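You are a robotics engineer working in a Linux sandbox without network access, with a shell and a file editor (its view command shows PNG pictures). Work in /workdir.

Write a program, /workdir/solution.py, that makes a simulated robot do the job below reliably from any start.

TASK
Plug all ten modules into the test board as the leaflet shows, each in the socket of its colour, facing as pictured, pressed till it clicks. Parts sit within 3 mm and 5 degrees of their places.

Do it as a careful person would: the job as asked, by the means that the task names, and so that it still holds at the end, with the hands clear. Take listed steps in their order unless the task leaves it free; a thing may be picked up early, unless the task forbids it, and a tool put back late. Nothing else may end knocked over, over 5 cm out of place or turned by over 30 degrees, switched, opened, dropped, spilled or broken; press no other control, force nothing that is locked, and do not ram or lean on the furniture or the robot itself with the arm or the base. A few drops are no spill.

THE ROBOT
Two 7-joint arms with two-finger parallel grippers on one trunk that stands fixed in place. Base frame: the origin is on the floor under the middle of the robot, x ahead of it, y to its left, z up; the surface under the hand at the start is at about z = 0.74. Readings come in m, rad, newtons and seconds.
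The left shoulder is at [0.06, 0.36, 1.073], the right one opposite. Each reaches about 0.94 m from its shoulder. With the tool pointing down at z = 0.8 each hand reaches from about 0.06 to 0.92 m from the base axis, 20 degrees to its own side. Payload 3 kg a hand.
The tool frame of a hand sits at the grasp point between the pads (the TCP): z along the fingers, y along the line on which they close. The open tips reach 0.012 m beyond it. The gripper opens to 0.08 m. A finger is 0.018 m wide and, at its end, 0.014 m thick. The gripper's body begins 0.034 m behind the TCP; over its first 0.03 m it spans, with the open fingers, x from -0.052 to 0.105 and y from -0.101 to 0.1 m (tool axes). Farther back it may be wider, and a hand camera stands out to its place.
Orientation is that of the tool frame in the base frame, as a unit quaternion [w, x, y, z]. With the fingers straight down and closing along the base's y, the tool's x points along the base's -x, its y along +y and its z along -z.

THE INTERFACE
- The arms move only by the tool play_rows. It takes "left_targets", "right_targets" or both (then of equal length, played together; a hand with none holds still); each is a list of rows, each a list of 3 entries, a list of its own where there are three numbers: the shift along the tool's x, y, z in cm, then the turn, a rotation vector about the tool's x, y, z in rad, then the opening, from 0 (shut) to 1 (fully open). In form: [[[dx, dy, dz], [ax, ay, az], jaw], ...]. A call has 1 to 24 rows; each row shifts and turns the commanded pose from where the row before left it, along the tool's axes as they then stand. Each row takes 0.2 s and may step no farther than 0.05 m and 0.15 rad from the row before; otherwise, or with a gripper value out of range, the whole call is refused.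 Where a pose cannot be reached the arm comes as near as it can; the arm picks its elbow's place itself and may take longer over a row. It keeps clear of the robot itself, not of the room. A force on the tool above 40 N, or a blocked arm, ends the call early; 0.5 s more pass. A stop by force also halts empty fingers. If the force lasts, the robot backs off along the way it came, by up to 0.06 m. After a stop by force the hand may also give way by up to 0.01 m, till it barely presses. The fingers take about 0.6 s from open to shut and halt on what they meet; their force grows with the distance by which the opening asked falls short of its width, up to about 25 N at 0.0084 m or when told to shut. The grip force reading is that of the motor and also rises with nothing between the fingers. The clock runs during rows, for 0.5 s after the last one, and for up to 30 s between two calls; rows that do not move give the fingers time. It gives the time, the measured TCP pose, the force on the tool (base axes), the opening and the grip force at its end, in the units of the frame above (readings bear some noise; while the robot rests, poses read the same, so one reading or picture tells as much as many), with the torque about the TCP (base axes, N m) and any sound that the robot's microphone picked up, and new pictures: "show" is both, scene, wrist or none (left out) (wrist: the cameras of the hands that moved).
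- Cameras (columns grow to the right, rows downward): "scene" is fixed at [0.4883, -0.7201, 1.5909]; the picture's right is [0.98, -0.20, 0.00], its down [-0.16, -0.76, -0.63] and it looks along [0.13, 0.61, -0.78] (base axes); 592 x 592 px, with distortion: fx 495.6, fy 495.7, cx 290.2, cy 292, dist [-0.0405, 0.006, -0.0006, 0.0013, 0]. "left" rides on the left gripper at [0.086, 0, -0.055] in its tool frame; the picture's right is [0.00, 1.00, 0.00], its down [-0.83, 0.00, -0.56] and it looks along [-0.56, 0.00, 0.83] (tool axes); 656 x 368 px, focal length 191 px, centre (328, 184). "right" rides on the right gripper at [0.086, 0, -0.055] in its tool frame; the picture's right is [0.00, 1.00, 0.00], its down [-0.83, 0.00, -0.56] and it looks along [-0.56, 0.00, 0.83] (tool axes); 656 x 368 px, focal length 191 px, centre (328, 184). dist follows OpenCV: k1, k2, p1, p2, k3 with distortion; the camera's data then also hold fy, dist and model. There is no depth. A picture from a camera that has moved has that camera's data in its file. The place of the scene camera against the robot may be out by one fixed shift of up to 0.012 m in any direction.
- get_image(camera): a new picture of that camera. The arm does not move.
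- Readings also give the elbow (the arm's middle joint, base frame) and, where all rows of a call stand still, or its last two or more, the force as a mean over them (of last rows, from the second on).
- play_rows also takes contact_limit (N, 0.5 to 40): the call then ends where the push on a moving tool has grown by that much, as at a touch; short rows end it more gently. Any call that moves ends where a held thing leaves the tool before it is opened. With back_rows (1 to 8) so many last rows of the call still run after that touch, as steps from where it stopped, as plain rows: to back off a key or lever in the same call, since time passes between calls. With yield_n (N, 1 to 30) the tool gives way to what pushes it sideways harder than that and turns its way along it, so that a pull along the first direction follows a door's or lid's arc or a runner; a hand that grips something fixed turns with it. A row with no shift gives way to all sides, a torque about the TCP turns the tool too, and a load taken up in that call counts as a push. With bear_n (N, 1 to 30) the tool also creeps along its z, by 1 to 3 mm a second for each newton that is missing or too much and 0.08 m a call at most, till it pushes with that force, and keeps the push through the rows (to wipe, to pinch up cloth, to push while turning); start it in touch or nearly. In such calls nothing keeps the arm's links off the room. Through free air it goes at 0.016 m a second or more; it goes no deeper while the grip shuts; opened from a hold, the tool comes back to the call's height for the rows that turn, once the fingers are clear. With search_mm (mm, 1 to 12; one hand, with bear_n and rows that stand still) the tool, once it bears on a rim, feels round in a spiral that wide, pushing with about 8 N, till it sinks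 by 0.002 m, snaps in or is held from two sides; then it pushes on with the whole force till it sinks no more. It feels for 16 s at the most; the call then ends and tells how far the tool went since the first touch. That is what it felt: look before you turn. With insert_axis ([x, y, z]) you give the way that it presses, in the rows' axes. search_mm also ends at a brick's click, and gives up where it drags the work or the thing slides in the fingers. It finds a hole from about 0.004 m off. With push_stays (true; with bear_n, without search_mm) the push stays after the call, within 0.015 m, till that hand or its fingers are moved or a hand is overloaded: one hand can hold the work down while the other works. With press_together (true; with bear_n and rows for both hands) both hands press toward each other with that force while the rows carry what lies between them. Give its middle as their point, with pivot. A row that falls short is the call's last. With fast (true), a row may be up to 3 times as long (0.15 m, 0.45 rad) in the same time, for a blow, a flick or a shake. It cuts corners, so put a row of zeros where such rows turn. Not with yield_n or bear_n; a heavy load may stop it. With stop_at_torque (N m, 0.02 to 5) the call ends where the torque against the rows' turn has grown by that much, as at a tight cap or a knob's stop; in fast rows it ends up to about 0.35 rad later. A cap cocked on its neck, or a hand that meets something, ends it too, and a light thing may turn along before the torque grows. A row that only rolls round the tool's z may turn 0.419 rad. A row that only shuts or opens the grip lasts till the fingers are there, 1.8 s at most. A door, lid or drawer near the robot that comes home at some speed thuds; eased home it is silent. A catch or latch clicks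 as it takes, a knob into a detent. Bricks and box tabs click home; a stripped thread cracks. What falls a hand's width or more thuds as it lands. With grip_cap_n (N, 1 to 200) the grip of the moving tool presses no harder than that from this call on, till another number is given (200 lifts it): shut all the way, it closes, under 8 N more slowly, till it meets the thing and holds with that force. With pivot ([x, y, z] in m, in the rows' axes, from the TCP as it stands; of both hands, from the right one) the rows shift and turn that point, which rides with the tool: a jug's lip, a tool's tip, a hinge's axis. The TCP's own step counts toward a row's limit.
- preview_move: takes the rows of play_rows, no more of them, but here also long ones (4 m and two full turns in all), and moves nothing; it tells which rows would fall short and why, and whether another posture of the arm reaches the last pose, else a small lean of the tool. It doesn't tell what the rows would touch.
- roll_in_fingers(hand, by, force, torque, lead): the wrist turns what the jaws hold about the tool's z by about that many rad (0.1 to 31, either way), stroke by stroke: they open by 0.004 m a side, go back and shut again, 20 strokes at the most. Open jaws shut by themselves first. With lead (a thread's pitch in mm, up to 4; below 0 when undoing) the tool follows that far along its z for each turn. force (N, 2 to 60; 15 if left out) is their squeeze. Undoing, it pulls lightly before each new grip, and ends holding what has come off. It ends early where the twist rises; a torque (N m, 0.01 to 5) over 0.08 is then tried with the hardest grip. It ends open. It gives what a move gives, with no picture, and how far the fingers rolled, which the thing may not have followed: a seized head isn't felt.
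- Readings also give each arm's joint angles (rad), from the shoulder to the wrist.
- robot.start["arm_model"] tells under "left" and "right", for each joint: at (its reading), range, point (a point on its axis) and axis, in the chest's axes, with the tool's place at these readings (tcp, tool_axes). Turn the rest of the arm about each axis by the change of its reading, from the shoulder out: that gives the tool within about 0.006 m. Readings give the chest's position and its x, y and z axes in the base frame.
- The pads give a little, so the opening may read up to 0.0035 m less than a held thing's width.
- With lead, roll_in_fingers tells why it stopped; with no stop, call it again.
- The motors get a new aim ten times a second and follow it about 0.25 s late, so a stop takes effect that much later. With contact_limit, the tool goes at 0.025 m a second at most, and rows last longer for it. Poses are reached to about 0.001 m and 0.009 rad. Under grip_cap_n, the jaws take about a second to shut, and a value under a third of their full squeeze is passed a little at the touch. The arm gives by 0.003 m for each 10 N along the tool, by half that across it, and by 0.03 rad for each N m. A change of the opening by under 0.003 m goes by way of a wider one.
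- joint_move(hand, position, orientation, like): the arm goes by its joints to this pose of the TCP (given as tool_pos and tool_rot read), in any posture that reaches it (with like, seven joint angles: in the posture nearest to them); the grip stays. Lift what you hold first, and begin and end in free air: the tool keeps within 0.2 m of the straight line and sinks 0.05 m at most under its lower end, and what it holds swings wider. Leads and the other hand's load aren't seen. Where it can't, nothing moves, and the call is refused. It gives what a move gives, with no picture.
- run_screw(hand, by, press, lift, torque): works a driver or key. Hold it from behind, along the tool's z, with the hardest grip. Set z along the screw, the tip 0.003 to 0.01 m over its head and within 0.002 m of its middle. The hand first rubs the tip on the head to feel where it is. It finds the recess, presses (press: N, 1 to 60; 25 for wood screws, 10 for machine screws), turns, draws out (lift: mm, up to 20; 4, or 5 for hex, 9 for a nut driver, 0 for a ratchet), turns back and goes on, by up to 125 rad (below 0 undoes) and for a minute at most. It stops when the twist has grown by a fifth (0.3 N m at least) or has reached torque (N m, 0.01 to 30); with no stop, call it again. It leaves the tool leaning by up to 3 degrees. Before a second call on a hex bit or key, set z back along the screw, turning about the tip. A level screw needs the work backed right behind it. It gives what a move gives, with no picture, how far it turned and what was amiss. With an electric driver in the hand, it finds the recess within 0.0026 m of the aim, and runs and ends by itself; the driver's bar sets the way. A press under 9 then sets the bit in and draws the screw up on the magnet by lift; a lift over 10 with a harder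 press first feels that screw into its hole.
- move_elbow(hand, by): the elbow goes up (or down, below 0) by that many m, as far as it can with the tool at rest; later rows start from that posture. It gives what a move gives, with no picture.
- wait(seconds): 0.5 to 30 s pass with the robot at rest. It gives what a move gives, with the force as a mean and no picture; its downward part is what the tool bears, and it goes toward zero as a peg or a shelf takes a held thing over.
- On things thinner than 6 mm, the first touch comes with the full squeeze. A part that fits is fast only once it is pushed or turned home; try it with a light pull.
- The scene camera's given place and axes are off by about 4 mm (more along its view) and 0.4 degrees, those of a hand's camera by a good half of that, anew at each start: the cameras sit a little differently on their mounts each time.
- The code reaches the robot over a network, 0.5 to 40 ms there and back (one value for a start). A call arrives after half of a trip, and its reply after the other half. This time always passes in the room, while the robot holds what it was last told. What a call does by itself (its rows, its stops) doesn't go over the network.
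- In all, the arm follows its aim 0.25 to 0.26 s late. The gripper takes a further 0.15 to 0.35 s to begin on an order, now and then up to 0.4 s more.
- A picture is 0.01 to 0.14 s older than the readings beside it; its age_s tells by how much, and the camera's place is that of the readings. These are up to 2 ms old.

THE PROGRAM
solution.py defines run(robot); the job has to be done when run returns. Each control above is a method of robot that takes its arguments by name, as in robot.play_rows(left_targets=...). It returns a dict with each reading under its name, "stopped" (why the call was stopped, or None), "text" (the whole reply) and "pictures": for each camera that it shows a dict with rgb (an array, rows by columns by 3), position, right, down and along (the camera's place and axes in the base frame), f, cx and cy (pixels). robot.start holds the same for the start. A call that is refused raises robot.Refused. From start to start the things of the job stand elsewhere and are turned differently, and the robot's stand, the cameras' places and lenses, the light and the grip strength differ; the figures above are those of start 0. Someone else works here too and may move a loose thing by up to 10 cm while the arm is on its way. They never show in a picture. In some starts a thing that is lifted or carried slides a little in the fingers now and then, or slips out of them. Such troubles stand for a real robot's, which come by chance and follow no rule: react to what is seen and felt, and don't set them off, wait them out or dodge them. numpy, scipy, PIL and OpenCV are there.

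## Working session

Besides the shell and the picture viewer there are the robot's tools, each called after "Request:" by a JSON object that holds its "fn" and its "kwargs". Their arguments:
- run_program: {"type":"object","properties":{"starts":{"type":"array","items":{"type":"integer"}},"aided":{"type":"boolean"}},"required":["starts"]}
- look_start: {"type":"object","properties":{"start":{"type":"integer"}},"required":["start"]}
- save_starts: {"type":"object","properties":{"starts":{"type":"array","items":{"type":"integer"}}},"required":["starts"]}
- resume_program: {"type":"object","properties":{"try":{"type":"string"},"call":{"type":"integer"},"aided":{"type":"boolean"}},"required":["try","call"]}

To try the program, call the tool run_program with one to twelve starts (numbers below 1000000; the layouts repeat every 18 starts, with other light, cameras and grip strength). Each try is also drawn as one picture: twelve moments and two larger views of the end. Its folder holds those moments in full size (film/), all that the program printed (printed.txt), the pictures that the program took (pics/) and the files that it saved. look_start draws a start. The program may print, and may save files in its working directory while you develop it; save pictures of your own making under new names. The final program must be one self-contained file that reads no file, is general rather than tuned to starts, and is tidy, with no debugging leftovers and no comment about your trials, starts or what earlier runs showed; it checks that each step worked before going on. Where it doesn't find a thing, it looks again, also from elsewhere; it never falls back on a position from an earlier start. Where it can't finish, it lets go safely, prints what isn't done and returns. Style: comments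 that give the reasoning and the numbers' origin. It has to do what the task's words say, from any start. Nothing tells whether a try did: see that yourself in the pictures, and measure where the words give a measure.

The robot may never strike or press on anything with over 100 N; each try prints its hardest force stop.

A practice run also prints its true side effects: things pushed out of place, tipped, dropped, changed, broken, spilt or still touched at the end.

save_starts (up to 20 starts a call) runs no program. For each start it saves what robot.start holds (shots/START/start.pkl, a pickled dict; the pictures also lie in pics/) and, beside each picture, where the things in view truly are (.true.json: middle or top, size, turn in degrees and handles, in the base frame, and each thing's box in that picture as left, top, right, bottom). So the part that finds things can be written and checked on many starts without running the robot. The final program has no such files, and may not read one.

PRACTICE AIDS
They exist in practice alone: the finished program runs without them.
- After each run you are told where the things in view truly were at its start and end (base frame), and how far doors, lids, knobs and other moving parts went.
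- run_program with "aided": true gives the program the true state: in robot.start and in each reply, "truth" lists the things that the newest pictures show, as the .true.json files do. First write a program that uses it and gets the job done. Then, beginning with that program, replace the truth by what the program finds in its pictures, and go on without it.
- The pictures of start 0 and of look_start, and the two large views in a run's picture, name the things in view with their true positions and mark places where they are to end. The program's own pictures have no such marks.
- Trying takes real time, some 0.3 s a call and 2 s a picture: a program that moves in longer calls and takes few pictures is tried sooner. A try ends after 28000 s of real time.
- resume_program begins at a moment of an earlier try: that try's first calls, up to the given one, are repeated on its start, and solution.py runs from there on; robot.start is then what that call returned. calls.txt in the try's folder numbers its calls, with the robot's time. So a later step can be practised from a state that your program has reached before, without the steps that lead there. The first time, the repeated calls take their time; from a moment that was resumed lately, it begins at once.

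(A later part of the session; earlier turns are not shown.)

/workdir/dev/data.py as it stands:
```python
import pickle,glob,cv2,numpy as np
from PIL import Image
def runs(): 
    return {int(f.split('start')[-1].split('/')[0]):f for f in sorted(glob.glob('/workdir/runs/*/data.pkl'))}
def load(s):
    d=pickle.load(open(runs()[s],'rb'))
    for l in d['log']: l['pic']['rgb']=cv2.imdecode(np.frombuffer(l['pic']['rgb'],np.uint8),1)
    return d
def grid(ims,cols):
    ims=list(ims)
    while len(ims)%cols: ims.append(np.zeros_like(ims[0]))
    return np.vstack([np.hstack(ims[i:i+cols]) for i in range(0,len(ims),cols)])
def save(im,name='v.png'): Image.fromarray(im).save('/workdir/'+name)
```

```bash
cd /workdir; cat src/f_job*; cat dev/hooks.py dev/jl.py
```

```text
# -------------------------------------------------------------------- the job

# Where a survey's camera goes (x, y to the hand's own side, yaw in degrees), 230 mm over the
# table. It looks ahead and down, so the last three look back on what the others see from afar.
SURVEY = [(0.42, 0.40, 0), (0.42, 0.13, 0), (0.71, 0.13, 0), (0.71, 0.40, 0),
          (0.87, 0.40, 180), (0.87, 0.13, 180), (0.60, 0.27, 180)]
CLOSE = 0.145  # from here a pixel is 0.76 mm, and the hand still clears the modules
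PUSH = 25  # N; the stiffest latches need more than 15, and the pads hold about this much
PULL = 6  # N; a light pull, which a latch holds


class Stuck(Exception):
    """The job cannot be finished."""


class Job:
    """Takes one step at a time, each chosen from what is known then and checked afterwards."""

    def __init__(self, robot):
        self.hands = [Hand(robot, side) for side in ("left", "right")]
        self.bench = Bench()
        self.planner = Planner(self.bench, self.hands)
        self.out = list(self.hands)  # the hands that are not at home
        self.leads = []  # places where a module was last known to be
        self.surveys = 0

    # Moving

    def park(self, but=None):
        for hand in [hand for hand in self.out if hand is not but]:
            self.travel(hand, [hand.home])
            hand.straighten()
            self.out.remove(hand)

    def turn_to(self, hand):
        """One hand works at a time; the other waits at home."""
        self.park(but=hand)
        self.out = [hand]

    def travel(self, hand, goals, relief=None):
        """Takes the hand above the first of the goals that it can get to, and gives that goal."""
        relief = relief or self.bench.relief()
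        for goal in goals:
            path = route(hand, relief, hand.here(), goal)
            if path is not None and hand.can_follow(np.array([*path, goal])):
                if hand.play(path):
                    raise Setback(f"the {hand.side} arm was stopped on its way")
                return goal
        raise Setback(f"the {hand.side} arm finds no way")

    def rise(self, hand):
        hand.feel_to(aloft(hand, hand.pose, CRUISE - 10 * MM), PULL)

    # Looking

    def look_at(self, place, count, earlier=(), hand=None, distance=CLOSE):
        """So many views of a place, each from another side."""
        if hand is None:  # in the middle either hand will do, so the one that is out stays
            hand = max(self.hands, key=lambda hand: hand.sign * place[1] + 0.1 * (hand in self.out))
        self.turn_to(hand)
        views, relief = list(earlier), self.bench.relief()
        for _ in range(count):
            self.travel(hand, self.planner.viewpoints(hand, relief, place, views, distance), relief)
            views.append(hand.look())
        return views

    def survey(self):
        """Looks over the whole table. Each further survey looks from other places."""
        bench, views = self.bench, []
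        if self.surveys == 6:
            raise Stuck("not everything could be found")
        self.surveys += 1
        for hand in self.hands:
            self.turn_to(hand)
            hand.opening, first = OPEN, len(views)
            for x, y, yaw in SURVEY:
                dx, dy, twist = DICE.uniform(-1, 1, 3) * (0.04, 0.06, 35) * (self.surveys > 1)
                R = attitude((yaw + twist) * DEG)
                place = np.array([x - abs(dx), y * hand.sign + dy, TABLE + 0.23])
                with contextlib.suppress(Setback):
                    self.travel(hand, [pose(place - R @ LENS[:3, 3], R)])
                    views.append(hand.look())
            if len(views) == first:
                raise Setback(f"the {hand.side} arm could not look round")
            hand.balance = white_balance(views[first:])
        if not bench.shows(views):
            bench.find_fixtures(views)
            close = [view for hand in self.hands[::-1]
                     for view in self.look_at(bench.board[:3, 3] + 20 * MM * Z, 4, hand=hand, distance=0.16)]
            bench.calibrate(views + close, self.hands)
            bench.find_fixtures(views + close)
            if not bench.shows(views):
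                bench.fixtures = []
                raise Setback("the board or a holder was not made out")
        self.explore(views)

    def explore(self, views):
        """Looks closely at whatever in these views has the colours of a missing module."""
        bench = self.bench
        if not bench.missing():
            return
        # The paints left out are too much like steel, shadow or the board's print.
        paints = {paint for kind in bench.missing() for paint in kind.paints} - {"pin", "metal", "stripe", "gold"}
        spots = list(unexplained([bench.sight(view) for view in views], paints, bench.region))
        wanted = sum(len(bench.vacant(kind)) - len(bench.loose(kind)) for kind in bench.missing())
        for spot in sorted(spots[:wanted], key=lambda spot: -spot[1]) + spots[wanted:wanted + 4]:
            if bench.missing() and all(np.linalg.norm((m.middle - spot)[:2]) > 15 * MM for m in bench.modules):
                with contextlib.suppress(Setback):
                    self.recognise(self.look_at(spot, 3), spot, KINDS)

    def recognise(self, views, spot, kinds):
        """Adds the module that these views show at the spot to the bench, and gives it, or None."""
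        bench = self.bench
        for _ in range(3):  # a neighbour may be found first; once known, it is left out
            sights = [bench.sight(view, spot) for view in views]
            found = [(matcher, matcher.search(spot)) for matcher in (Matcher(kind, sights) for kind in kinds)]
            matcher, T = max(found, key=lambda pair: pair[0].score(pair[1][None], True))
            middle = carry(T, matcher.kind.middle[None])[0]
            beside = np.linalg.norm((middle - spot)[:2])
            if beside > 10 * MM:
                T = matcher.search(middle)
            if not matcher.believes(T):
                return None
            T, sure = matcher.facing(T)
            while not sure and len(views) < 5:
                views = self.look_at(middle, 1, views)
                T, sure = Matcher(matcher.kind, [bench.sight(view, middle) for view in views]).facing(T)
            bench.modules.append(Module(matcher.kind, bench.rest(matcher.kind, T), sure))
            if beside < 20 * MM or not bench.missing():
                break
        return bench.modules[-1]

    def follow_lead(self, spot):
        views = self.look_at(spot, 3)
        self.recognise(views, spot, KINDS)
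        self.explore(views)

    def confirm(self, module, views):
        """Makes sure that the views show the module where it is thought to be, or else drops it."""
        sights = [self.bench.sight(view, module.middle, module, margin=3) for view in views]
        if not Matcher(module.kind, sights).confirms(module.pose):
            self.doubt(module, "is not where it should be")

    def doubt(self, module, why):
        self.bench.modules.remove(module)
        self.leads.append(module.middle)
        raise Setback(f"the {module.kind.name} module {why}")

    # Handling

    def pick(self, plan):
        """Grips the module and lifts it. Tells whether it came up; if not, it is latched."""
        hand, module = plan.hand, plan.module
        goal, width = module.pose @ plan.grip, held_width(module.kind, plan.grip)
        # The fingers come down along the faces that they grip, from 10 mm over the module.
        up = square_to(Z, goal[:3, 1])
        gap = carry(module.pose, module.kind.hull)[:, 2].max() - carry(goal, finger_points(0, OPEN))[:, 2].min()
        hover = pose(up * (gap + 10 * MM) / up[2]) @ goal
        hand.opening = plan.opening
        self.travel(hand, [hover])
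        hand.settle(aloft(hand, hover))
        hand.settle(hover)
        self.confirm(module, [hand.look()])
        hand.settle(goal)
        if np.linalg.norm(hand.pose[:3, 3] - goal[:3, 3]) < 2 * MM:
            hand.set_opening(0)
        if hand.opening or abs(hand.read("gripper_width") / MM - width) > 3.5:
            self.planner.failed.append(goal)
            hand.set_opening(plan.opening)
            hand.feel_to(hover, PULL)
            self.doubt(module, "could not be gripped")
        self.bench.modules.remove(module)
        hand.load, hand.grip = module, plan.grip
        if hand.feel_to(raised(hand.pose, 12 * MM), PULL):
            return True
        self.let_go(hand)
        for socket in self.bench.vacant(module.kind):
            if apart(module.kind, module.pose, self.bench.seat(socket)) < 2 * MM:
                self.take_as_plugged(hand, module, socket)
                return False
        self.planner.failed.append(goal)
        self.bench.modules.append(module)
        self.doubt(module, "is caught")

    def bring(self, hand, places, gap):
        """Holds the module so far over one of the places, looks how it now sits, and gives the place."""
        kind, relief = hand.load.kind, self.bench.relief()
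        place = self.travel(hand, [T @ hand.grip for T in places], relief) @ inverse(hand.grip)
        hand.settle(aloft(hand, place @ hand.grip))
        hand.settle(raised(place, gap) @ hand.grip)
        # Between the pads it can only have slid along them or turned about their axis.
        T, closing = hand.pose @ inverse(hand.grip), abs(hand.grip[:3, 1].round())
        matcher = Matcher(kind, [self.bench.sight(hand.look(), hand.pose[:3, 3], margin=2)])
        seen = matcher.follow(T, np.r_[1 - closing, closing])
        if matcher.colours(seen).min() > 0 and apart(kind, T, seen) > 1.5 * MM:
            hand.grip = inverse(seen) @ hand.pose
            width = held_width(kind, hand.grip)
            if np.isinf(relief.squeeze(hand, raised(place, 1 * MM)[None] @ hand.grip, width, width + RELEASE)):
                raise Setback(f"the {kind.name} module has slid too far in the fingers")
        return place

    def let_go(self, hand):
        hand.load = None
        hand.set_opening(float(hand.read("gripper_width")) / MM + RELEASE)
        hand.feel_to(raised(hand.pose, 35 * MM), PULL)

    def put_down(self, hand):
        """Puts the module down on the open mat, and looks how it has come to rest."""
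        kind = hand.load.kind
        place = self.bring(hand, self.planner.berths(hand), 15 * MM)
        hand.settle(raised(place, 3 * MM) @ hand.grip)
        for depth in np.arange(2.5, -6, -0.7):  # short steps end gently
            if not hand.feel_to(raised(place, depth * MM) @ hand.grip, 1.5):
                break
        self.let_go(hand)
        spot = carry(place, kind.middle[None])[0]
        self.leads.append(spot)
        hand.opening = OPEN
        module = self.recognise(self.look_at(spot, 3), spot, [kind])
        if module:
            module.moved = True
            self.leads.pop()

    def plug(self, hand, socket):
        """Presses the held module into the socket till it clicks."""
        module, seat = hand.load, self.bench.seat(socket)
        for _ in range(2):
            self.bring(hand, [seat], RIM - SEAT + 10 * MM)
            hand.settle(raised(seat, RIM - SEAT + 1.5 * MM) @ hand.grip)
            hand.play(rest=8, bear_n=PUSH, search_mm=4, insert_axis=(-hand.pose[2, :3]).tolist())
            if "snap" in hand.reply["text"] or not hand.feel_to(raised(hand.pose, 12 * MM), PULL):
                self.let_go(hand)
                self.take_as_plugged(hand, module, socket)
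                return
        raise Setback(f"the {module.kind.name} module did not go in")

    def take_as_plugged(self, hand, module, socket):
        module.pose, module.socket = self.bench.seat(socket), socket
        self.bench.modules.append(module)
        self.confirm(module, [hand.look()])
        print(f"{module.kind.name} module plugged")

    # Deciding

    def carry_out(self, plans):
        """Does the best of the plans that the arm can follow. Tells whether there was one."""
        relief = self.bench.relief()
        for plan in sorted(plans, key=lambda plan: plan.cost)[:10]:
            hand, goals = plan.hand, [plan.module.pose @ plan.grip]
            self.turn_to(hand)
            goals += [self.bench.seat(plan.socket) @ plan.grip] if plan.socket else []
            starts = [hand.here(), hand.station(goals[0])]
            paths = [route(hand, relief, start, goal) for start, goal in zip(starts, goals)]
            if all(path is not None for path in paths) and hand.can_follow(
                    *(np.array([*path, goal]) for path, goal in zip(paths, goals))):
                if self.pick(plan):
                    self.plug(hand, plan.socket) if plan.socket else self.put_down(hand)
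                return True
        return False

    def clear_round(self, place, but):
        """Moves a loose module away from near the place. Tells whether one could be moved."""
        near = [m for m in self.bench.loose() if m is not but and np.linalg.norm(m.middle - place) < 0.13]
        return any(self.carry_out(self.planner.move_plans(module))
                   for module in sorted(near, key=lambda m: np.linalg.norm(m.middle - place)))

    def judge(self, module):
        """Moves a module now if it could not be plugged in one go when its turn comes.

        Later the plugged modules, which stand higher than the loose ones, may be in the way.
        """
        module.judged, kind = True, module.kind
        filled = [(earlier, socket) for earlier in KINDS[:KINDS.index(kind) + 1] for socket in earlier.sockets]
        if not self.planner.plug_plans(module, kind.sockets, filled):
            self.carry_out(self.planner.move_plans(module))

    def plug_next(self, kind):
        """Plugs a module of this kind, or makes that easier."""
        modules, sockets = self.bench.loose(kind), self.bench.vacant(kind)
        if self.carry_out([plan for module in modules for plan in self.planner.plug_plans(module, sockets)]):
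            return
        for module in modules:
            if (module.moved and self.clear_round(self.bench.seat(sockets[0])[:3, 3], module)
                    or self.carry_out(self.planner.move_plans(module))
                    or self.clear_round(module.middle, module)):
                return
        raise Stuck(f"there is no way to grip the {kind.name} module")

    def inspect(self):
        views = self.look_at(self.bench.board[:3, 3] + 30 * MM * Z, 3, distance=0.17)
        for module in self.bench.plugged():
            self.confirm(module, views)

    def step(self):
        """Does the next thing that is due. Tells whether the job is done."""
        bench = self.bench
        holding = [hand for hand in self.hands if hand.load]
        due = [kind for kind in KINDS if bench.vacant(kind)]
        unjudged = [m for m in bench.loose() if not m.judged and bench.vacant(m.kind)]
        if holding:
            self.put_down(holding[0])
        elif self.leads:
            self.follow_lead(self.leads.pop())
        elif not bench.fixtures or bench.missing() and (self.surveys < 2 or not bench.loose(due[0])):
            self.survey()
        elif unjudged:
            self.judge(unjudged[0])
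        elif due:
            self.plug_next(due[0])
        else:
            self.inspect()
            return True
        return False

    def recover(self):
        """After a setback, notes where a module was lost and gets the hands off the table."""
        for hand in self.out:
            if hand.load and hand.read("gripper_width") < 4 * MM:
                hand.load = None
                self.leads.append(np.r_[hand.pose[:2, 3], TABLE + 18 * MM])
            self.rise(hand)
            if not hand.load:
                hand.set_opening(OPEN)

    def work(self):
        setbacks = 0
        for _ in range(150):  # a job without setbacks takes up to 40 steps
            try:
                if setbacks:
                    self.recover()
                setbacks = 0
                if self.step():
                    return
            except Setback as why:
                print(f"setback: {why}")
                setbacks = 1
        raise Stuck("too many setbacks")

    def leave(self):
        """Lets go of anything still held, as low as can be, and takes the hands home."""
        for hand in self.hands:
            if hand.load:
                with contextlib.suppress(Setback):
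                    hand.feel_to(raised(hand.pose, TABLE - hand.pose[2, 3]))
                self.let_go(hand)
        with contextlib.suppress(Setback):
            self.park()


def run(robot):
    job = Job(robot)
    try:
        job.work()
        print("all ten modules are plugged")
    except (Stuck, robot.Refused) as why:
        left = [kind.name for kind in KINDS for _ in job.bench.vacant(kind)]
        print(f"not finished ({why}); not plugged: {', '.join(left) or 'none, but not inspected'}")
    job.leave()


# ---- development hooks (not part of the final program)
import pickle as _pk, time as _tm, traceback as _tb, sys as _sys
_LOG=[]; _PICS=[]; _T=[None]; _TR=[]; _t0=_tm.time()
def _say(*a):
    open('log.txt','a').write(f'[{_T[0]:6.1f}] '+' '.join(str(x) for x in a)+'\n')
_print=print
def print(*a):
    _say('##',*a)
    if 'module plugged' not in a[0]: _print(f'[{_T[0]:.0f}]',*a)
def _r(a,n=1): return np.round(np.asarray(a,float),n).tolist()
def _err(A,B):
    e=inverse(A)@B; return _r(e[:3,3]*1e3),_r(np.degrees(turn_vector(e[:3,:3])))
def _true(kind,T):
    best=None
    for t in _TR:
        if t['name'].split()[0]==kind.name and max(t['size'])<0.05:
            c=carry(T,np.array([[0,0,t['size'][2]/2]]))[0]-t['centre']
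            if best is None or np.linalg.norm(c)<np.linalg.norm(best[0]): best=(c,t)
    if best is None: return 'notruth'
    c,t=best; tilt=np.degrees(np.arccos(np.clip(T[2,2],-1,1)))
    return f"TRUE d{_r(c*1e3)} yaw{np.degrees(near_angle(np.arctan2(T[1,0],T[0,0])-t['yaw']*DEG,0)):.0f} tilt{tilt:.0f}/{t.get('tilt')}"
class _Robot:
    def __init__(s,r): s.r=r; s.start=r.start; s.Refused=r.Refused; _T[0]=r.start['t']; s.n=0
    def __getattr__(s,name):
        def call(**k):
            s.n+=1
            try: out=getattr(s.r,name)(**k)
            except s.Refused as e: _say('REFUSED',name,e); raise
            _T[0]=out.get('t',_T[0])
            if out.get('truth') is not None and name=='get_image':
                t=out['truth']; _TR[:]=t['things'] if isinstance(t,dict) else t
            if name=='play_rows':
                side='left' if 'left_targets' in k else 'right'; opt={a:b for a,b in k.items() if not a.endswith('targets')}
                extra=[l for l in out['text'].split('\n') if l.startswith(('heard','stopped','the ','stops'))]
                _say(f'  c{s.n} {side[0]} {len(k[side+"_targets"])}r',{a:b for a,b in opt.items() if a!='insert_axis'} or '',out[side+'_tool_pos'],'F',out[side+'_contact_force'],'w',out[side+'_gripper_width'],*(e[:110] for e in extra))
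                el=out[side+'_elbow']
                if abs(el[1])>0.6 or el[2]<1.0: _say('ELBOW',el)
            elif name=='preview_move':
                if 'every row is in reach' not in out['text']: _say('  preview:',out['text'][:260].replace('\n',' | '))
            elif name=='joint_move': _say(f'  c{s.n} joint_move',out['stopped'])
            return out
        return call
def _wrap(cls,name,before=None,after=None):
    f=getattr(cls,name)
    def g(*a,**k):
        if before: before(*a,**k)
        out=f(*a,**k)
        if after: after(out,*a,**k)
        return out
    setattr(cls,name,g)
def _look(v,h):
    v.id=len(_PICS); _PICS.append(dict(side=h.side,jpg=cv2.imencode('.png',v.rgb)[1].tobytes(),f=v.focal,centre=v.centre,told=v.told,width=v.width,truth=list(_TR),t=_T[0])); _say(f'  pic {v.id}')
_wrap(Hand,'look',after=_look)
def _state(job): return dict(mods=[(m.kind.name,m.pose,m.socket) for m in job.bench.modules],fix=[T for _,T in job.bench.fixtures],leaf=job.bench.leaflet,hands={h.side:(h.mount,h.offset,h.balance) for h in job.hands})
_JOB=[None]
def _rec(tag,m,T,**k): _LOG.append(dict(tag=tag,kind=m.kind.name,pics=[s.view.id for s in m.sights],T=T,state=_state(_JOB[0]),t=_T[0],**k))
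def _bel(out,m,T):
    _rec('believes',m,T,out=out); _say('believes',out,m.kind.name,_r(T[:3,3],3),'up',_r(T[2,:3],2),int(m.score(T[None],True)[0]),_r(m.colours(T)),_r(edge_support(m.sights,m.kind.shape,T),2))
_wrap(Matcher,'believes',after=_bel)
def _conf(out,m,T):
    seen=fit_edges(m.sights,m.kind.shape,T,FREE); mid=carry(np.array([T,seen]),m.kind.middle[None])[:,0]
    _rec('confirms',m,T,out=out); _say('confirms',out,m.kind.name,'off',[_r(np.linalg.norm(np.diff(s.view.project(mid),axis=0))) for s in m.sights],_r(m.colours(seen)),_r(edge_support(m.sights,m.kind.shape,seen),2),_true(m.kind,T))
_wrap(Matcher,'confirms',after=_conf)
def _fol(out,m,T,fr):
    _rec('follow',m,T,out=out,freedom=fr); _say('inhand',m.kind.name,_err(T,out),_r(m.colours(out)),_r(edge_support(m.sights,m.kind.shape,out),2),'exp',_true(m.kind,T),'seen',_true(m.kind,out))
_wrap(Matcher,'follow',after=_fol)
_wrap(Matcher,'facing',after=lambda out,m,T:(_rec('facing',m,out[0],out=out[1]),_say('facing',m.kind.name,out[1],len(m.sights),_true(m.kind,out[0]))))
_wrap(Job,'pick',before=lambda j,p:_say('PICK',p.module.kind.name,p.hand.side,f'cost {p.cost:.1f} axis {int(abs(p.grip[1,1])>.5)} pitch {lean_angle(p.grip)/DEG:.0f} lean {lean_angle(p.module.pose@p.grip)/DEG:.0f}',_r(p.grip[:3,3]*1e3),'open',p.opening,'socket',p.socket,'goal',_r((p.module.pose@p.grip)[:3,3],4)))
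_wrap(Job,'bring',after=lambda out,j,h,*a:_say('brought',_r(out[:3,3],4),'up',_r(out[2,:3],2),'tcp goal',_r((out@h.grip)[:3,3],4),f'lean {lean_angle(out@h.grip)/DEG:.0f}'))
for _n in ('survey','put_down','inspect','recover','park'): _wrap(Job,_n,before=lambda j,*a,_n=_n,**k:(_n!='park' or [h for h in j.out if h is not k.get('but')]) and _say(_n.upper()))
_wrap(Job,'follow_lead',before=lambda j,s:_say('LEAD',_r(s,3)))
_wrap(Job,'recognise',before=lambda j,v,s,k:_say('RECOGNISE',_r(s,3)))
_wrap(Job,'__init__',after=lambda o,j,r:_JOB.__setitem__(0,j))
_wrap(Bench,'shows',after=lambda o,b,v:b.fixtures and _say('shows',o,[_r(edge_support([Sight(x) for x in v],*f),2) for f in b.fixtures],'board',_r(b.board[:3,3],4),[_r(h.offset*1e3) for h in _JOB[0].hands]))
_run=run
def run(robot):
    r=_Robot(robot)
    try: _run(r)
    except Exception: _print(_tb.format_exc()[-1200:])
    _print(f'end t={_T[0]:.0f} calls {r.n} pics {len(_PICS)} real {_tm.time()-_t0:.0f} cpu {_tm.process_time():.0f}')
    _pk.dump(dict(log=_LOG,pics=_PICS,state=_state(_JOB[0]),ground=_JOB[0].bench.ground.astype(np.float16),region=_JOB[0].bench.region,start={k:v for k,v in robot.start.items() if k!='pictures'}),open('job.pkl','wb'))
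from env import *
class FH:
    def __init__(s,side): s.side=side
def job(run):
    f=glob.glob(f'/workdir/runs/{run}/job.pkl')[0]; J=pickle.load(open(f,'rb')); J['H']={k:FH(k) for k in('left','right')}
    for k,h in J['H'].items(): h.mount,h.offset,h.balance=J['state']['hands'][k]
    return J
def view(J,i):
    p=J['pics'][i]; v=View.__new__(View); v.hand=J['H'][p['side']]; v.rgb=cv2.imdecode(np.frombuffer(p['jpg'],np.uint8),1); v.focal=p['f']; v.centre=p['centre']; v.told=p['told']; v.width=p['width']; v.id=i; v.truth=p['truth']; return v
def bench(J,st=None):
    st=st or J['state']; b=Bench(); b.board=st['fix'][0]; b.leaflet=st['leaf']; b.fixtures=list(zip([BOARD]+HOLDERS,st['fix'])); b.ground=np.float32(J['ground']); b.region=J['region']
    for n,T,so in st['mods']: m=Module(K[n],T,True); m.socket=so; b.modules.append(m)
    for k,h in J['H'].items(): h.mount,h.offset,h.balance=st['hands'][k]
    return b
def oddsim(o): return cv2.applyColorMap(np.uint8((o+3)/6*255),cv2.COLORMAP_JET)[...,::-1]
```

```bash
cd /workdir; cat dev/env.py dev/dbg3.py; ls runs/013_start12 runs/013_start2
```

```text
import glob,pickle,time,sys,types,os
os.environ.setdefault('OMP_NUM_THREADS','1'); os.environ.setdefault('OPENBLAS_NUM_THREADS','1')
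from data import *
cv2.setNumThreads(1)
open('/tmp/sol_%d.py'%os.getpid(),'w').write(''.join(open(f).read() for f in sorted(glob.glob('/workdir/src/*.py'))))
exec(compile(open('/tmp/sol_%d.py'%os.getpid()).read(),'/tmp/sol_%d.py'%os.getpid(),'exec'))
np.set_printoptions(suppress=True,linewidth=200)
class FakeHand:
    def __init__(s,side): s.side=side; s.mount=np.eye(4); s.offset=np.zeros(3); s.balance=np.ones(3); s.w=0.08
    def read(s,n): return s.w
def overlay(v,things,T=None,half=None,n=300,gain=1.2):
    shape,T=things[0]
    uv=v.project(carry(T,shape.corners)); c=(uv.min(0)+uv.max(0))/2; h=half or np.ptp(uv,axis=0).max()/2*1.4
    k=n/(2*h); M=np.array([[k,0,n/2-k*c[0]],[0,k,n/2-k*c[1]]])
    im=(np.clip((cv2.warpAffine(v.rgb,M,(n,n),flags=cv2.INTER_CUBIC)/255.)**0.7*gain,0,1)*255).astype(np.uint8)
    for shape,T in things:
        i=shape.outline((inverse(T)@v.pose)[:3,3])
        for u in v.project(carry(T,shape.points[i]))@M[:,:2].T+M[:,2]:
            x,y=int(round(u[0])),int(round(u[1]))
            if 0<=x<n and 0<=y<n: im[y:y+1,x:x+2]=(255,40,40)
    return im
def err(A,B):
    e=inverse(A)@B; return (e[:3,3]*1e3).round(1),np.degrees(turn_vector(e[:3,:3])).round(1)
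K={k.name:k for k in KINDS}
def scene(s):
    d=load(s); F=pickle.load(open(f'/workdir/dev/cache/fix{s}.pkl','rb')); H={k:FakeHand(k) for k in('left','right')}
    for k,h in H.items(): vars(h).update(F['hands'][k])
    for l in d['log']: l['v']=View(H[l['side']],l['pic'])
    d['fix']=[(BOARD,F['board'])]+list(zip(HOLDERS[::-1],F['holders'])); d['leaf']=[(LEAFLET,F['leaf'])]; d['F']=F; d['H']=H
    d['mods']=[]
    for t in d['things']:
        if max(t['size'])>0.05: continue
        ks=[l for l in d['log'] if l['tag']==(t['name'],tuple(t['centre']))]
        ks=[l for l in ks if any(a['centre']==t['centre'] for a in l['truth'])]
        if len(ks)>=2: d['mods'].append((t,K[t['name'].split()[0]],[l['v'] for l in ks]))
    return d
def terr(t,kind,T):
    c=carry(T,np.array([[0,0,t['size'][2]/2]]))[0]-t['centre']; tilt=np.degrees(np.arccos(np.clip(T[2,2],-1,1)))
    return c*1e3,np.degrees(near_angle(np.arctan2(T[1,0],T[0,0])-t['yaw']*DEG,0))*(abs(T[2,0])<0.9),tilt-t['tilt']
from jl import *
ims=[]
for run in sys.argv[1:]:
    J=job(run)
    for l in [l for l in J['log'] if l['tag']=='follow'][:9]:
        b=bench(J,l['state']); v=view(J,l['pics'][0]); k=K[l['kind']]
        a=overlay(v,[(k.shape,l['T'])],half=55,n=300)
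        uv=v.project(carry(l['T'],k.shape.corners)); c=(uv.min(0)+uv.max(0))/2; kk=300/110; M=np.array([[kk,0,150-kk*c[0]],[0,kk,150-kk*c[1]]])
        i=k.shape.outline((inverse(l['out'])@v.pose)[:3,3])
        for u in v.project(carry(l['out'],k.shape.points[i]))@M[:,:2].T+M[:,2]:
            x,y=int(round(u[0])),int(round(u[1]))
            if 0<=x<300 and 0<=y<300: a[y,x]=(0,255,0)
        cv2.putText(a,f"{l['t']:.0f} {err(l['T'],l['out'])[0]}",(3,14),0,0.45,(255,255,0)); ims.append(a)
save(grid(ims,6))
runs/013_start12:
calls.txt
film
film.png
job.pkl
log.txt
pics
printed.txt
solution.py

runs/013_start2:
calls.txt
film
film.png
job.pkl
log.txt
pics
printed.txt
solution.py
```

```bash
cd /workdir; grep -v "^\[ *[0-9.]*\]   \(c[0-9]\|pic\)" runs/013_start12/log.txt | cut -c1-230 | awk -F'[][]' '$2>300' | grep -v "preview\|PARK" | head -130
```

```text
[ 315.4] RECOGNISE [0.828, -0.72, 0.758]
[ 315.4] believes False blue [0.825, -0.78, 0.75] up [-0.41, 0.91, 0.06] 2674 [2.9, 2.4, 2.7] 0.02
[ 336.0] RECOGNISE [0.58, -0.72, 0.758]
[ 336.0] believes False blue [0.572, -0.763, 0.75] up [-0.34, 0.94, 0.01] 2306 [2.3, 2.7, 2.4] 0.04
[ 355.6] RECOGNISE [0.712, -0.72, 0.758]
[ 355.6] believes False blue [0.723, -0.765, 0.748] up [-0.15, 0.98, 0.15] 2409 [2.6, 2.7, 2.2] 0.03
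[ 378.5] RECOGNISE [0.64, -0.168, 0.758]
[ 378.5] believes True purple [0.637, -0.165, 0.745] up [-0.55, -0.21, 0.81] 2834 [2.1, 2.6, 2.0] 0.52
[ 378.5] facing purple True 3 TRUE d[1.1, 0.0, 0.5] yaw-1 tilt35/34
[ 410.8] RECOGNISE [0.756, 0.196, 0.758]
[ 410.8] believes True blue [0.751, 0.193, 0.746] up [0.0, -0.02, 1.0] 2259 [2.4, 1.9, 1.9] 0.56
[ 410.8] facing blue True 3 TRUE d[0.1, -0.4, 0.0] yaw0 tilt1/0
[ 436.9] RECOGNISE [0.992, -0.616, 0.758]
[ 436.9] believes False blue [1.028, -0.615, 0.777] up [-0.77, 0.54, -0.34] 2794 [2.7, 2.6, 2.8] 0.06
[ 464.8] RECOGNISE [0.608, 0.128, 0.758]
[ 464.8] believes True blue [0.608, 0.127, 0.74] up [-0.0, -0.03, 1.0] 2328 [2.2, 1.8, 2.3] 0.49
[ 464.8] facing blue True 3 TRUE d[0.5, -0.2, -0.1] yaw-1 tilt1/0
[ 464.8] SURVEY
[ 555.3] shows True [0.6, 0.53, 0.56] board [0.6609, -0.04, 0.74] [[0.4, 0.7, 1.4], [-0.4, -0.7, 0.5]]
[ 569.5] RECOGNISE [1.008, -0.576, 0.758]
[ 569.5] believes False blue [1.013, -0.568, 0.794] up [0.42, 0.71, -0.57] 2549 [2.7, 2.2, 2.8] 0.06
[ 589.9] RECOGNISE [0.936, -0.72, 0.758]
[ 589.9] believes False blue [0.893, -0.798, 0.759] up [-0.27, 0.91, -0.31] 2448 [2.7, 1.9, 2.7] 0.01
[ 611.3] RECOGNISE [0.884, -0.72, 0.758]
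[ 611.3] believes False blue [0.889, -0.743, 0.753] up [0.51, 0.86, 0.04] 2314 [2.9, 1.6, 2.4] 0.02
[ 630.8] RECOGNISE [0.828, -0.72, 0.758]
[ 630.8] believes False blue [0.844, -0.749, 0.746] up [0.24, 0.96, 0.16] 2611 [2.8, 2.2, 2.7] 0.03
[ 653.0] RECOGNISE [0.784, -0.72, 0.758]
[ 653.0] believes False blue [0.809, -0.756, 0.744] up [0.18, 0.8, 0.57] 2644 [2.5, 2.5, 3.0] 0.03
[ 683.8] RECOGNISE [1.084, -0.404, 0.758]
[ 683.8] believes False blue [1.131, -0.35, 0.768] up [0.8, 0.59, 0.14] 3008 [3.0, 3.0, 3.0] 0.02
[ 712.4] RECOGNISE [1.084, -0.492, 0.758]
[ 712.4] believes False blue [1.116, -0.446, 0.767] up [0.64, 0.73, -0.23] 3053 [3.0, 3.0, 3.0] 0.03
[ 745.7] RECOGNISE [1.084, 0.436, 0.758]
[ 745.7] believes False blue [1.092, 0.405, 0.777] up [0.65, 0.71, 0.25] 2808 [2.9, 2.9, 2.4] 0.03
[ 745.7] PICK blue left cost 0.9 axis 0 pitch 5 lean 5 [-0.0, -2.0, 28.0] open 46 socket (-80, 42) goal [0.7522, 0.1941, 0.774]
[ 775.6] confirms True blue off [0.4] [2.1] 0.67 TRUE d[0.1, -0.5, 0.0] yaw0 tilt0/0
[ 803.9] inhand blue ([0.0, 3.6, -4.2], [-4.5, -0.0, -0.0]) [1.3] 0.49 exp TRUE d[1.7, 0.5, -0.4] yaw0 tilt0/0 seen TRUE d[6.7, 0.5, -4.6] yaw0 tilt4/0
[ 803.9] brought [0.7029, 0.04, 0.7563] up [-0.0, -0.0, 1.0] tcp goal [0.6949, 0.04, 0.788] lean 1
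[ 824.9] inhand blue ([-0.0, 3.2, -4.3], [-12.2, -0.0, 0.0]) [1.1] 0.45 exp TRUE d[6.9, 0.5, -3.9] yaw0 tilt0/5 seen TRUE d[13.9, 0.5, -8.6] yaw0 tilt12/5
[ 824.9] brought [0.7029, 0.04, 0.7563] up [-0.0, 0.0, 1.0] tcp goal [0.6844, 0.04, 0.7891] lean 12
[ 842.7] ## setback: the blue module did not go in
[ 842.7] RECOVER
[ 845.8] PUT_DOWN
[ 858.8] inhand blue ([0.0, -3.9, 1.7], [-1.0, 0.0, 0.0]) [1.7] 0.4 exp TRUE d[15.4, 0.7, -6.4] yaw-0 tilt0/17 seen TRUE d[11.8, 0.8, -4.7] yaw-0 tilt1/17
[ 858.8] brought [0.5, 0.0, 0.74] up [0.0, -0.0, 1.0] tcp goal [0.4848, -0.0, 0.7708] lean 13
[ 899.5] RECOGNISE [0.5, 0.0, 0.762]
[ 899.5] believes True blue [0.491, -0.0, 0.746] up [0.01, 1.0, 0.03] 3455 [2.4, 2.8, 2.6] 0.56
[ 899.5] facing blue True 3 TRUE d[0.6, -0.4, 0.2] yaw-0 tilt88/90
[ 899.5] believes False blue [0.491, -0.0, 0.746] up [0.0, 1.0, 0.02] 559 [-0.0, -0.2, -0.1] 0.56
[ 899.5] LEAD [0.5, 0.0, 0.762]
[ 917.0] RECOGNISE [0.5, 0.0, 0.762]
[ 917.0] believes False blue [0.49, -0.0, 0.746] up [0.01, 1.0, 0.03] 570 [-0.1, -0.0, -0.1] 0.52
[ 940.8] RECOGNISE [0.26, 0.244, 0.758]
[ 940.8] believes False blue [0.203, 0.26, 0.75] up [-0.7, 0.72, 0.05] 2080 [1.2, 2.5, 2.8] 0.08
[ 968.2] RECOGNISE [0.824, 0.02, 0.758]
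[ 968.2] believes True blue [0.811, 0.014, 0.74] up [0.0, -0.0, 1.0] 2390 [1.9, 2.2, 2.1] 0.56
[ 968.2] facing blue True 3 TRUE d[0.1, -0.3, -0.2] yaw-0 tilt0/0
[ 987.4] RECOGNISE [0.784, 0.004, 0.758]
[ 987.4] believes False blue [0.811, 0.015, 0.74] up [0.01, -0.02, 1.0] 411 [-0.3, -0.1, -0.0] 0.53
[1024.3] RECOGNISE [0.496, -0.304, 0.758]
[1024.3] believes True yellow [0.496, -0.297, 0.74] up [-0.01, 0.0, 1.0] 1474 [2.2, 2.5, 2.3] 0.61
[1024.3] facing yellow False 3 TRUE d[1.0, 0.4, -0.3] yaw-179 tilt1/0
[1034.2] facing yellow False 4 TRUE d[0.9, 0.3, -0.3] yaw1 tilt0/0
[1041.6] facing yellow False 5 TRUE d[0.9, 0.3, -0.3] yaw0 tilt1/0
[1055.9] RECOGNISE [0.452, -0.056, 0.758]
[1055.9] believes True blue [0.451, -0.05, 0.74] up [0.01, -0.01, 1.0] 2298 [2.1, 1.7, 2.5] 0.45
[1055.9] facing blue True 3 TRUE d[-0.1, 0.4, -0.2] yaw0 tilt1/0
[1092.6] RECOGNISE [0.268, 0.088, 0.758]
[1092.6] believes False blue [0.181, 0.023, 0.76] up [0.49, 0.83, -0.28] 2533 [2.6, 2.8, 2.4] 0.05
[1120.9] RECOGNISE [0.58, -0.22, 0.758]
[1120.9] believes False black [0.555, -0.214, 0.75] up [-0.71, 0.69, -0.15] -59 [-0.1, -0.5, -0.6] 0.16
[1139.1] RECOGNISE [0.636, -0.108, 0.758]
[1139.1] believes False purple [0.64, -0.111, 0.756] up [0.08, -0.99, -0.09] -250 [-1.5, -1.4, -1.4] 0.23
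[1151.6] PICK blue left cost 10.3 axis 0 pitch 90 lean 2 [0.0, 10.0, 10.0] open 46 socket None goal [0.4809, -0.0004, 0.7559]
[1173.2] confirms True blue off [0.3] [2.7] 0.53 TRUE d[0.6, -0.4, 0.2] yaw-0 tilt88/90
[1180.3] PUT_DOWN
[1192.5] inhand blue ([-0.0, -2.2, 9.1], [4.5, 0.0, 0.0]) [2.5] 0.36 exp TRUE d[0.8, 0.2, 0.0] yaw-0 tilt90/91 seen TRUE d[-8.2, 0.2, -3.6] yaw-0 tilt95/91
[1192.5] brought [0.5225, 0.04, 0.746] up [0.0, 1.0, 0.0] tcp goal [0.5225, 0.04, 0.7582] lean 5
[1233.4] RECOGNISE [0.5, 0.04, 0.746]
[1233.4] believes True blue [0.532, 0.04, 0.746] up [0.0, 1.0, 0.04] 3451 [2.9, 2.7, 2.7] 0.47
[1233.4] facing blue True 3 TRUE d[1.4, -0.4, 0.8] yaw-0 tilt88/90
[1233.4] PICK blue left cost 4.9 axis 0 pitch 65 lean 23 [0.0, 10.0, 36.0] open 46 socket None goal [0.4968, 0.0394, 0.7575]
[1249.8] confirms True blue off [1.1] [2.7] 0.51 TRUE d[1.4, -0.4, 0.8] yaw-0 tilt88/90
[1258.2] PUT_DOWN
[1275.3] inhand blue ([0.0, -0.0, 0.1], [1.0, -0.0, 0.0]) [1.6] 0.49 exp TRUE d[-0.3, 0.0, 0.5] yaw0 tilt0/2 seen TRUE d[-0.5, -0.2, 0.5] yaw0 tilt1/2
[1275.3] brought [0.44, 0.06, 0.74] up [-0.0, -0.0, 1.0] tcp goal [0.4471, 0.0671, 0.776] lean 65
[1310.6] RECOGNISE [0.44, 0.06, 0.762]
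[1310.6] believes True blue [0.442, 0.06, 0.74] up [0.0, -0.01, 1.0] 2294 [2.3, 2.0, 2.3] 0.5
[1310.6] facing blue True 3 TRUE d[0.7, 0.6, -0.3] yaw-0 tilt1/0
[1326.3] PICK blue right cost 0.5 axis 1 pitch 0 lean 0 [0.0, 0.0, 26.0] open 28 socket (80, 42) goal [0.4418, 0.0606, 0.766]
[1339.6] confirms True blue off [0.6] [2.2] 0.63 TRUE d[0.8, 0.6, 0.0] yaw-0 tilt0/0
[1363.2] inhand blue ([-20.9, 0.0, 1.2], [0.0, 41.0, -0.0]) [-0.0] 0.29 exp TRUE d[-0.6, -1.1, 0.8] yaw0 tilt0/1 seen TRUE d[-0.6, 8.0, -2.5] yaw0 tilt41/1
[1363.2] brought [0.703, -0.12, 0.7563] up [0.0, 0.0, 1.0] tcp goal [0.703, -0.12, 0.7823] lean 0
[1373.6] confirms True blue off [1.7] [0.1] 0.59 TRUE d[-0.0, 0.0, -0.7] yaw0 tilt0/0
[1373.6] ## blue module plugged
[1373.6] PICK blue right cost 0.9 axis 0 pitch 5 lean 5 [-0.0, -2.0, 28.0] open 46 socket (-40, 42) goal [0.4526, -0.0506, 0.768]
[1388.8] confirms True blue off [0.6] [2.2] 0.56 TRUE d[-0.1, 0.4, 0.0] yaw0 tilt0/0
[1413.8] inhand blue ([0.0, -0.3, -0.5], [-4.8, -0.0, 0.0]) [0.2] 0.58 exp TRUE d[0.1, -0.8, -0.1] yaw-0 tilt0/0 seen TRUE d[1.3, -0.8, -0.7] yaw-0 tilt5/0
[1413.8] brought [0.7029, 0.0, 0.7563] up [-0.0, -0.0, 1.0] tcp goal [0.6988, 0.0, 0.7846] lean 0
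[1423.1] confirms False blue off [0.6] [-0.0] 0.6 TRUE d[0.9, 0.0, -0.7] yaw0 tilt0/5
[1423.1] ## setback: the blue module is not where it should be
[1423.1] RECOVER
[1426.5] LEAD [0.703, 0.0, 0.779]
[1439.1] RECOGNISE [0.703, 0.0, 0.779]
[1439.1] believes True blue [0.704, 0.0, 0.757] up [-0.0, 0.07, 1.0] 1399 [0.4, 1.0, 0.6] 0.48
[1439.1] facing blue True 3 TRUE d[1.0, 0.3, -0.1] yaw-0 tilt4/5
[1461.1] RECOGNISE [0.292, -0.112, 0.758]
[1461.1] believes False blue [0.207, -0.097, 0.785] up [-0.68, 0.72, -0.15] 2538 [2.8, 2.5, 2.4] 0.09
[1486.4] RECOGNISE [0.664, -0.308, 0.758]
[1486.4] believes True black [0.668, -0.296, 0.746] up [0.0, -0.0, 1.0] 1416 [2.1, 1.7, 2.3] 0.56
[1486.4] facing black True 3 TRUE d[0.9, 0.3, 0.3] yaw2 tilt0/0
[1500.6] PICK blue left cost 0.5 axis 1 pitch 0 lean 0 [0.0, 0.0, 24.0] open 28 socket None goal [0.7027, 0.0003, 0.78]
[1513.5] confirms True blue off [1.4] [0.2] 0.6 TRUE d[0.7, 0.3, -1.0] yaw-0 tilt0/5
[1526.4] confirms True blue off [2.0] [0.5] 0.59 TRUE d[-0.1, 0.0, -1.7] yaw0 tilt0/1
[1526.4] ## blue module plugged
[1534.4] PICK blue right cost 1.9 axis 1 pitch 0 lean 0 [0.0, 0.0, 26.0] open 28 socket (-80, 42) goal [0.6074, 0.1268, 0.766]
[1550.2] confirms True blue off [0.3] [2.3] 0.57 TRUE d[0.4, -0.2, 0.0] yaw-1 tilt0/0
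[1575.3] inhand blue ([-3.9, 0.0, -2.4], [-0.0, -7.3, 0.0]) [0.2] 0.29 exp TRUE d[-0.4, -1.3, 0.5] yaw-0 tilt0/0 seen TRUE d[-0.3, 4.9, -2.1] yaw-0 tilt7/0
[1575.3] brought [0.7029, 0.04, 0.7563] up [0.0, 0.0, 1.0] tcp goal [0.7029, 0.0325, 0.784] lean 7
[1590.6] confirms True blue off [1.4] [0.9] 0.74 TRUE d[-0.1, 2.0, -1.7] yaw0 tilt0/7
[1590.6] ## blue module plugged
[1597.5] PICK blue left cost 4.2 axis 1 pitch 10 lean 10 [0.0, 0.0, 32.0] open 28 socket (40, 42) goal [0.8111, 0.0137, 0.772]
[1617.9] confirms True blue off [0.2] [2.4] 0.64 TRUE d[0.1, -0.3, 0.0] yaw-0 tilt0/0
[1647.1] inhand blue ([4.5, 0.0, 1.4], [0.0, -4.8, 0.0]) [-1.2] 0.2 exp TRUE d[0.5, 1.6, -0.3] yaw0 tilt0/0 seen TRUE d[0.5, -1.4, 1.1] yaw0 tilt5/0
[1647.1] brought [0.703, -0.08, 0.7563] up [0.0, 0.0, 1.0] tcp goal [0.703, -0.08, 0.7883] lean 10
[1662.1] confirms False blue off [1.1] [-1.3] 0.35 TRUE d[-0.0, 0.0, -0.7] yaw0 tilt0/0
[1662.1] ## setback: the blue module is not where it should be
[1662.1] RECOVER
[1665.7] LEAD [0.703, -0.08, 0.779]
```

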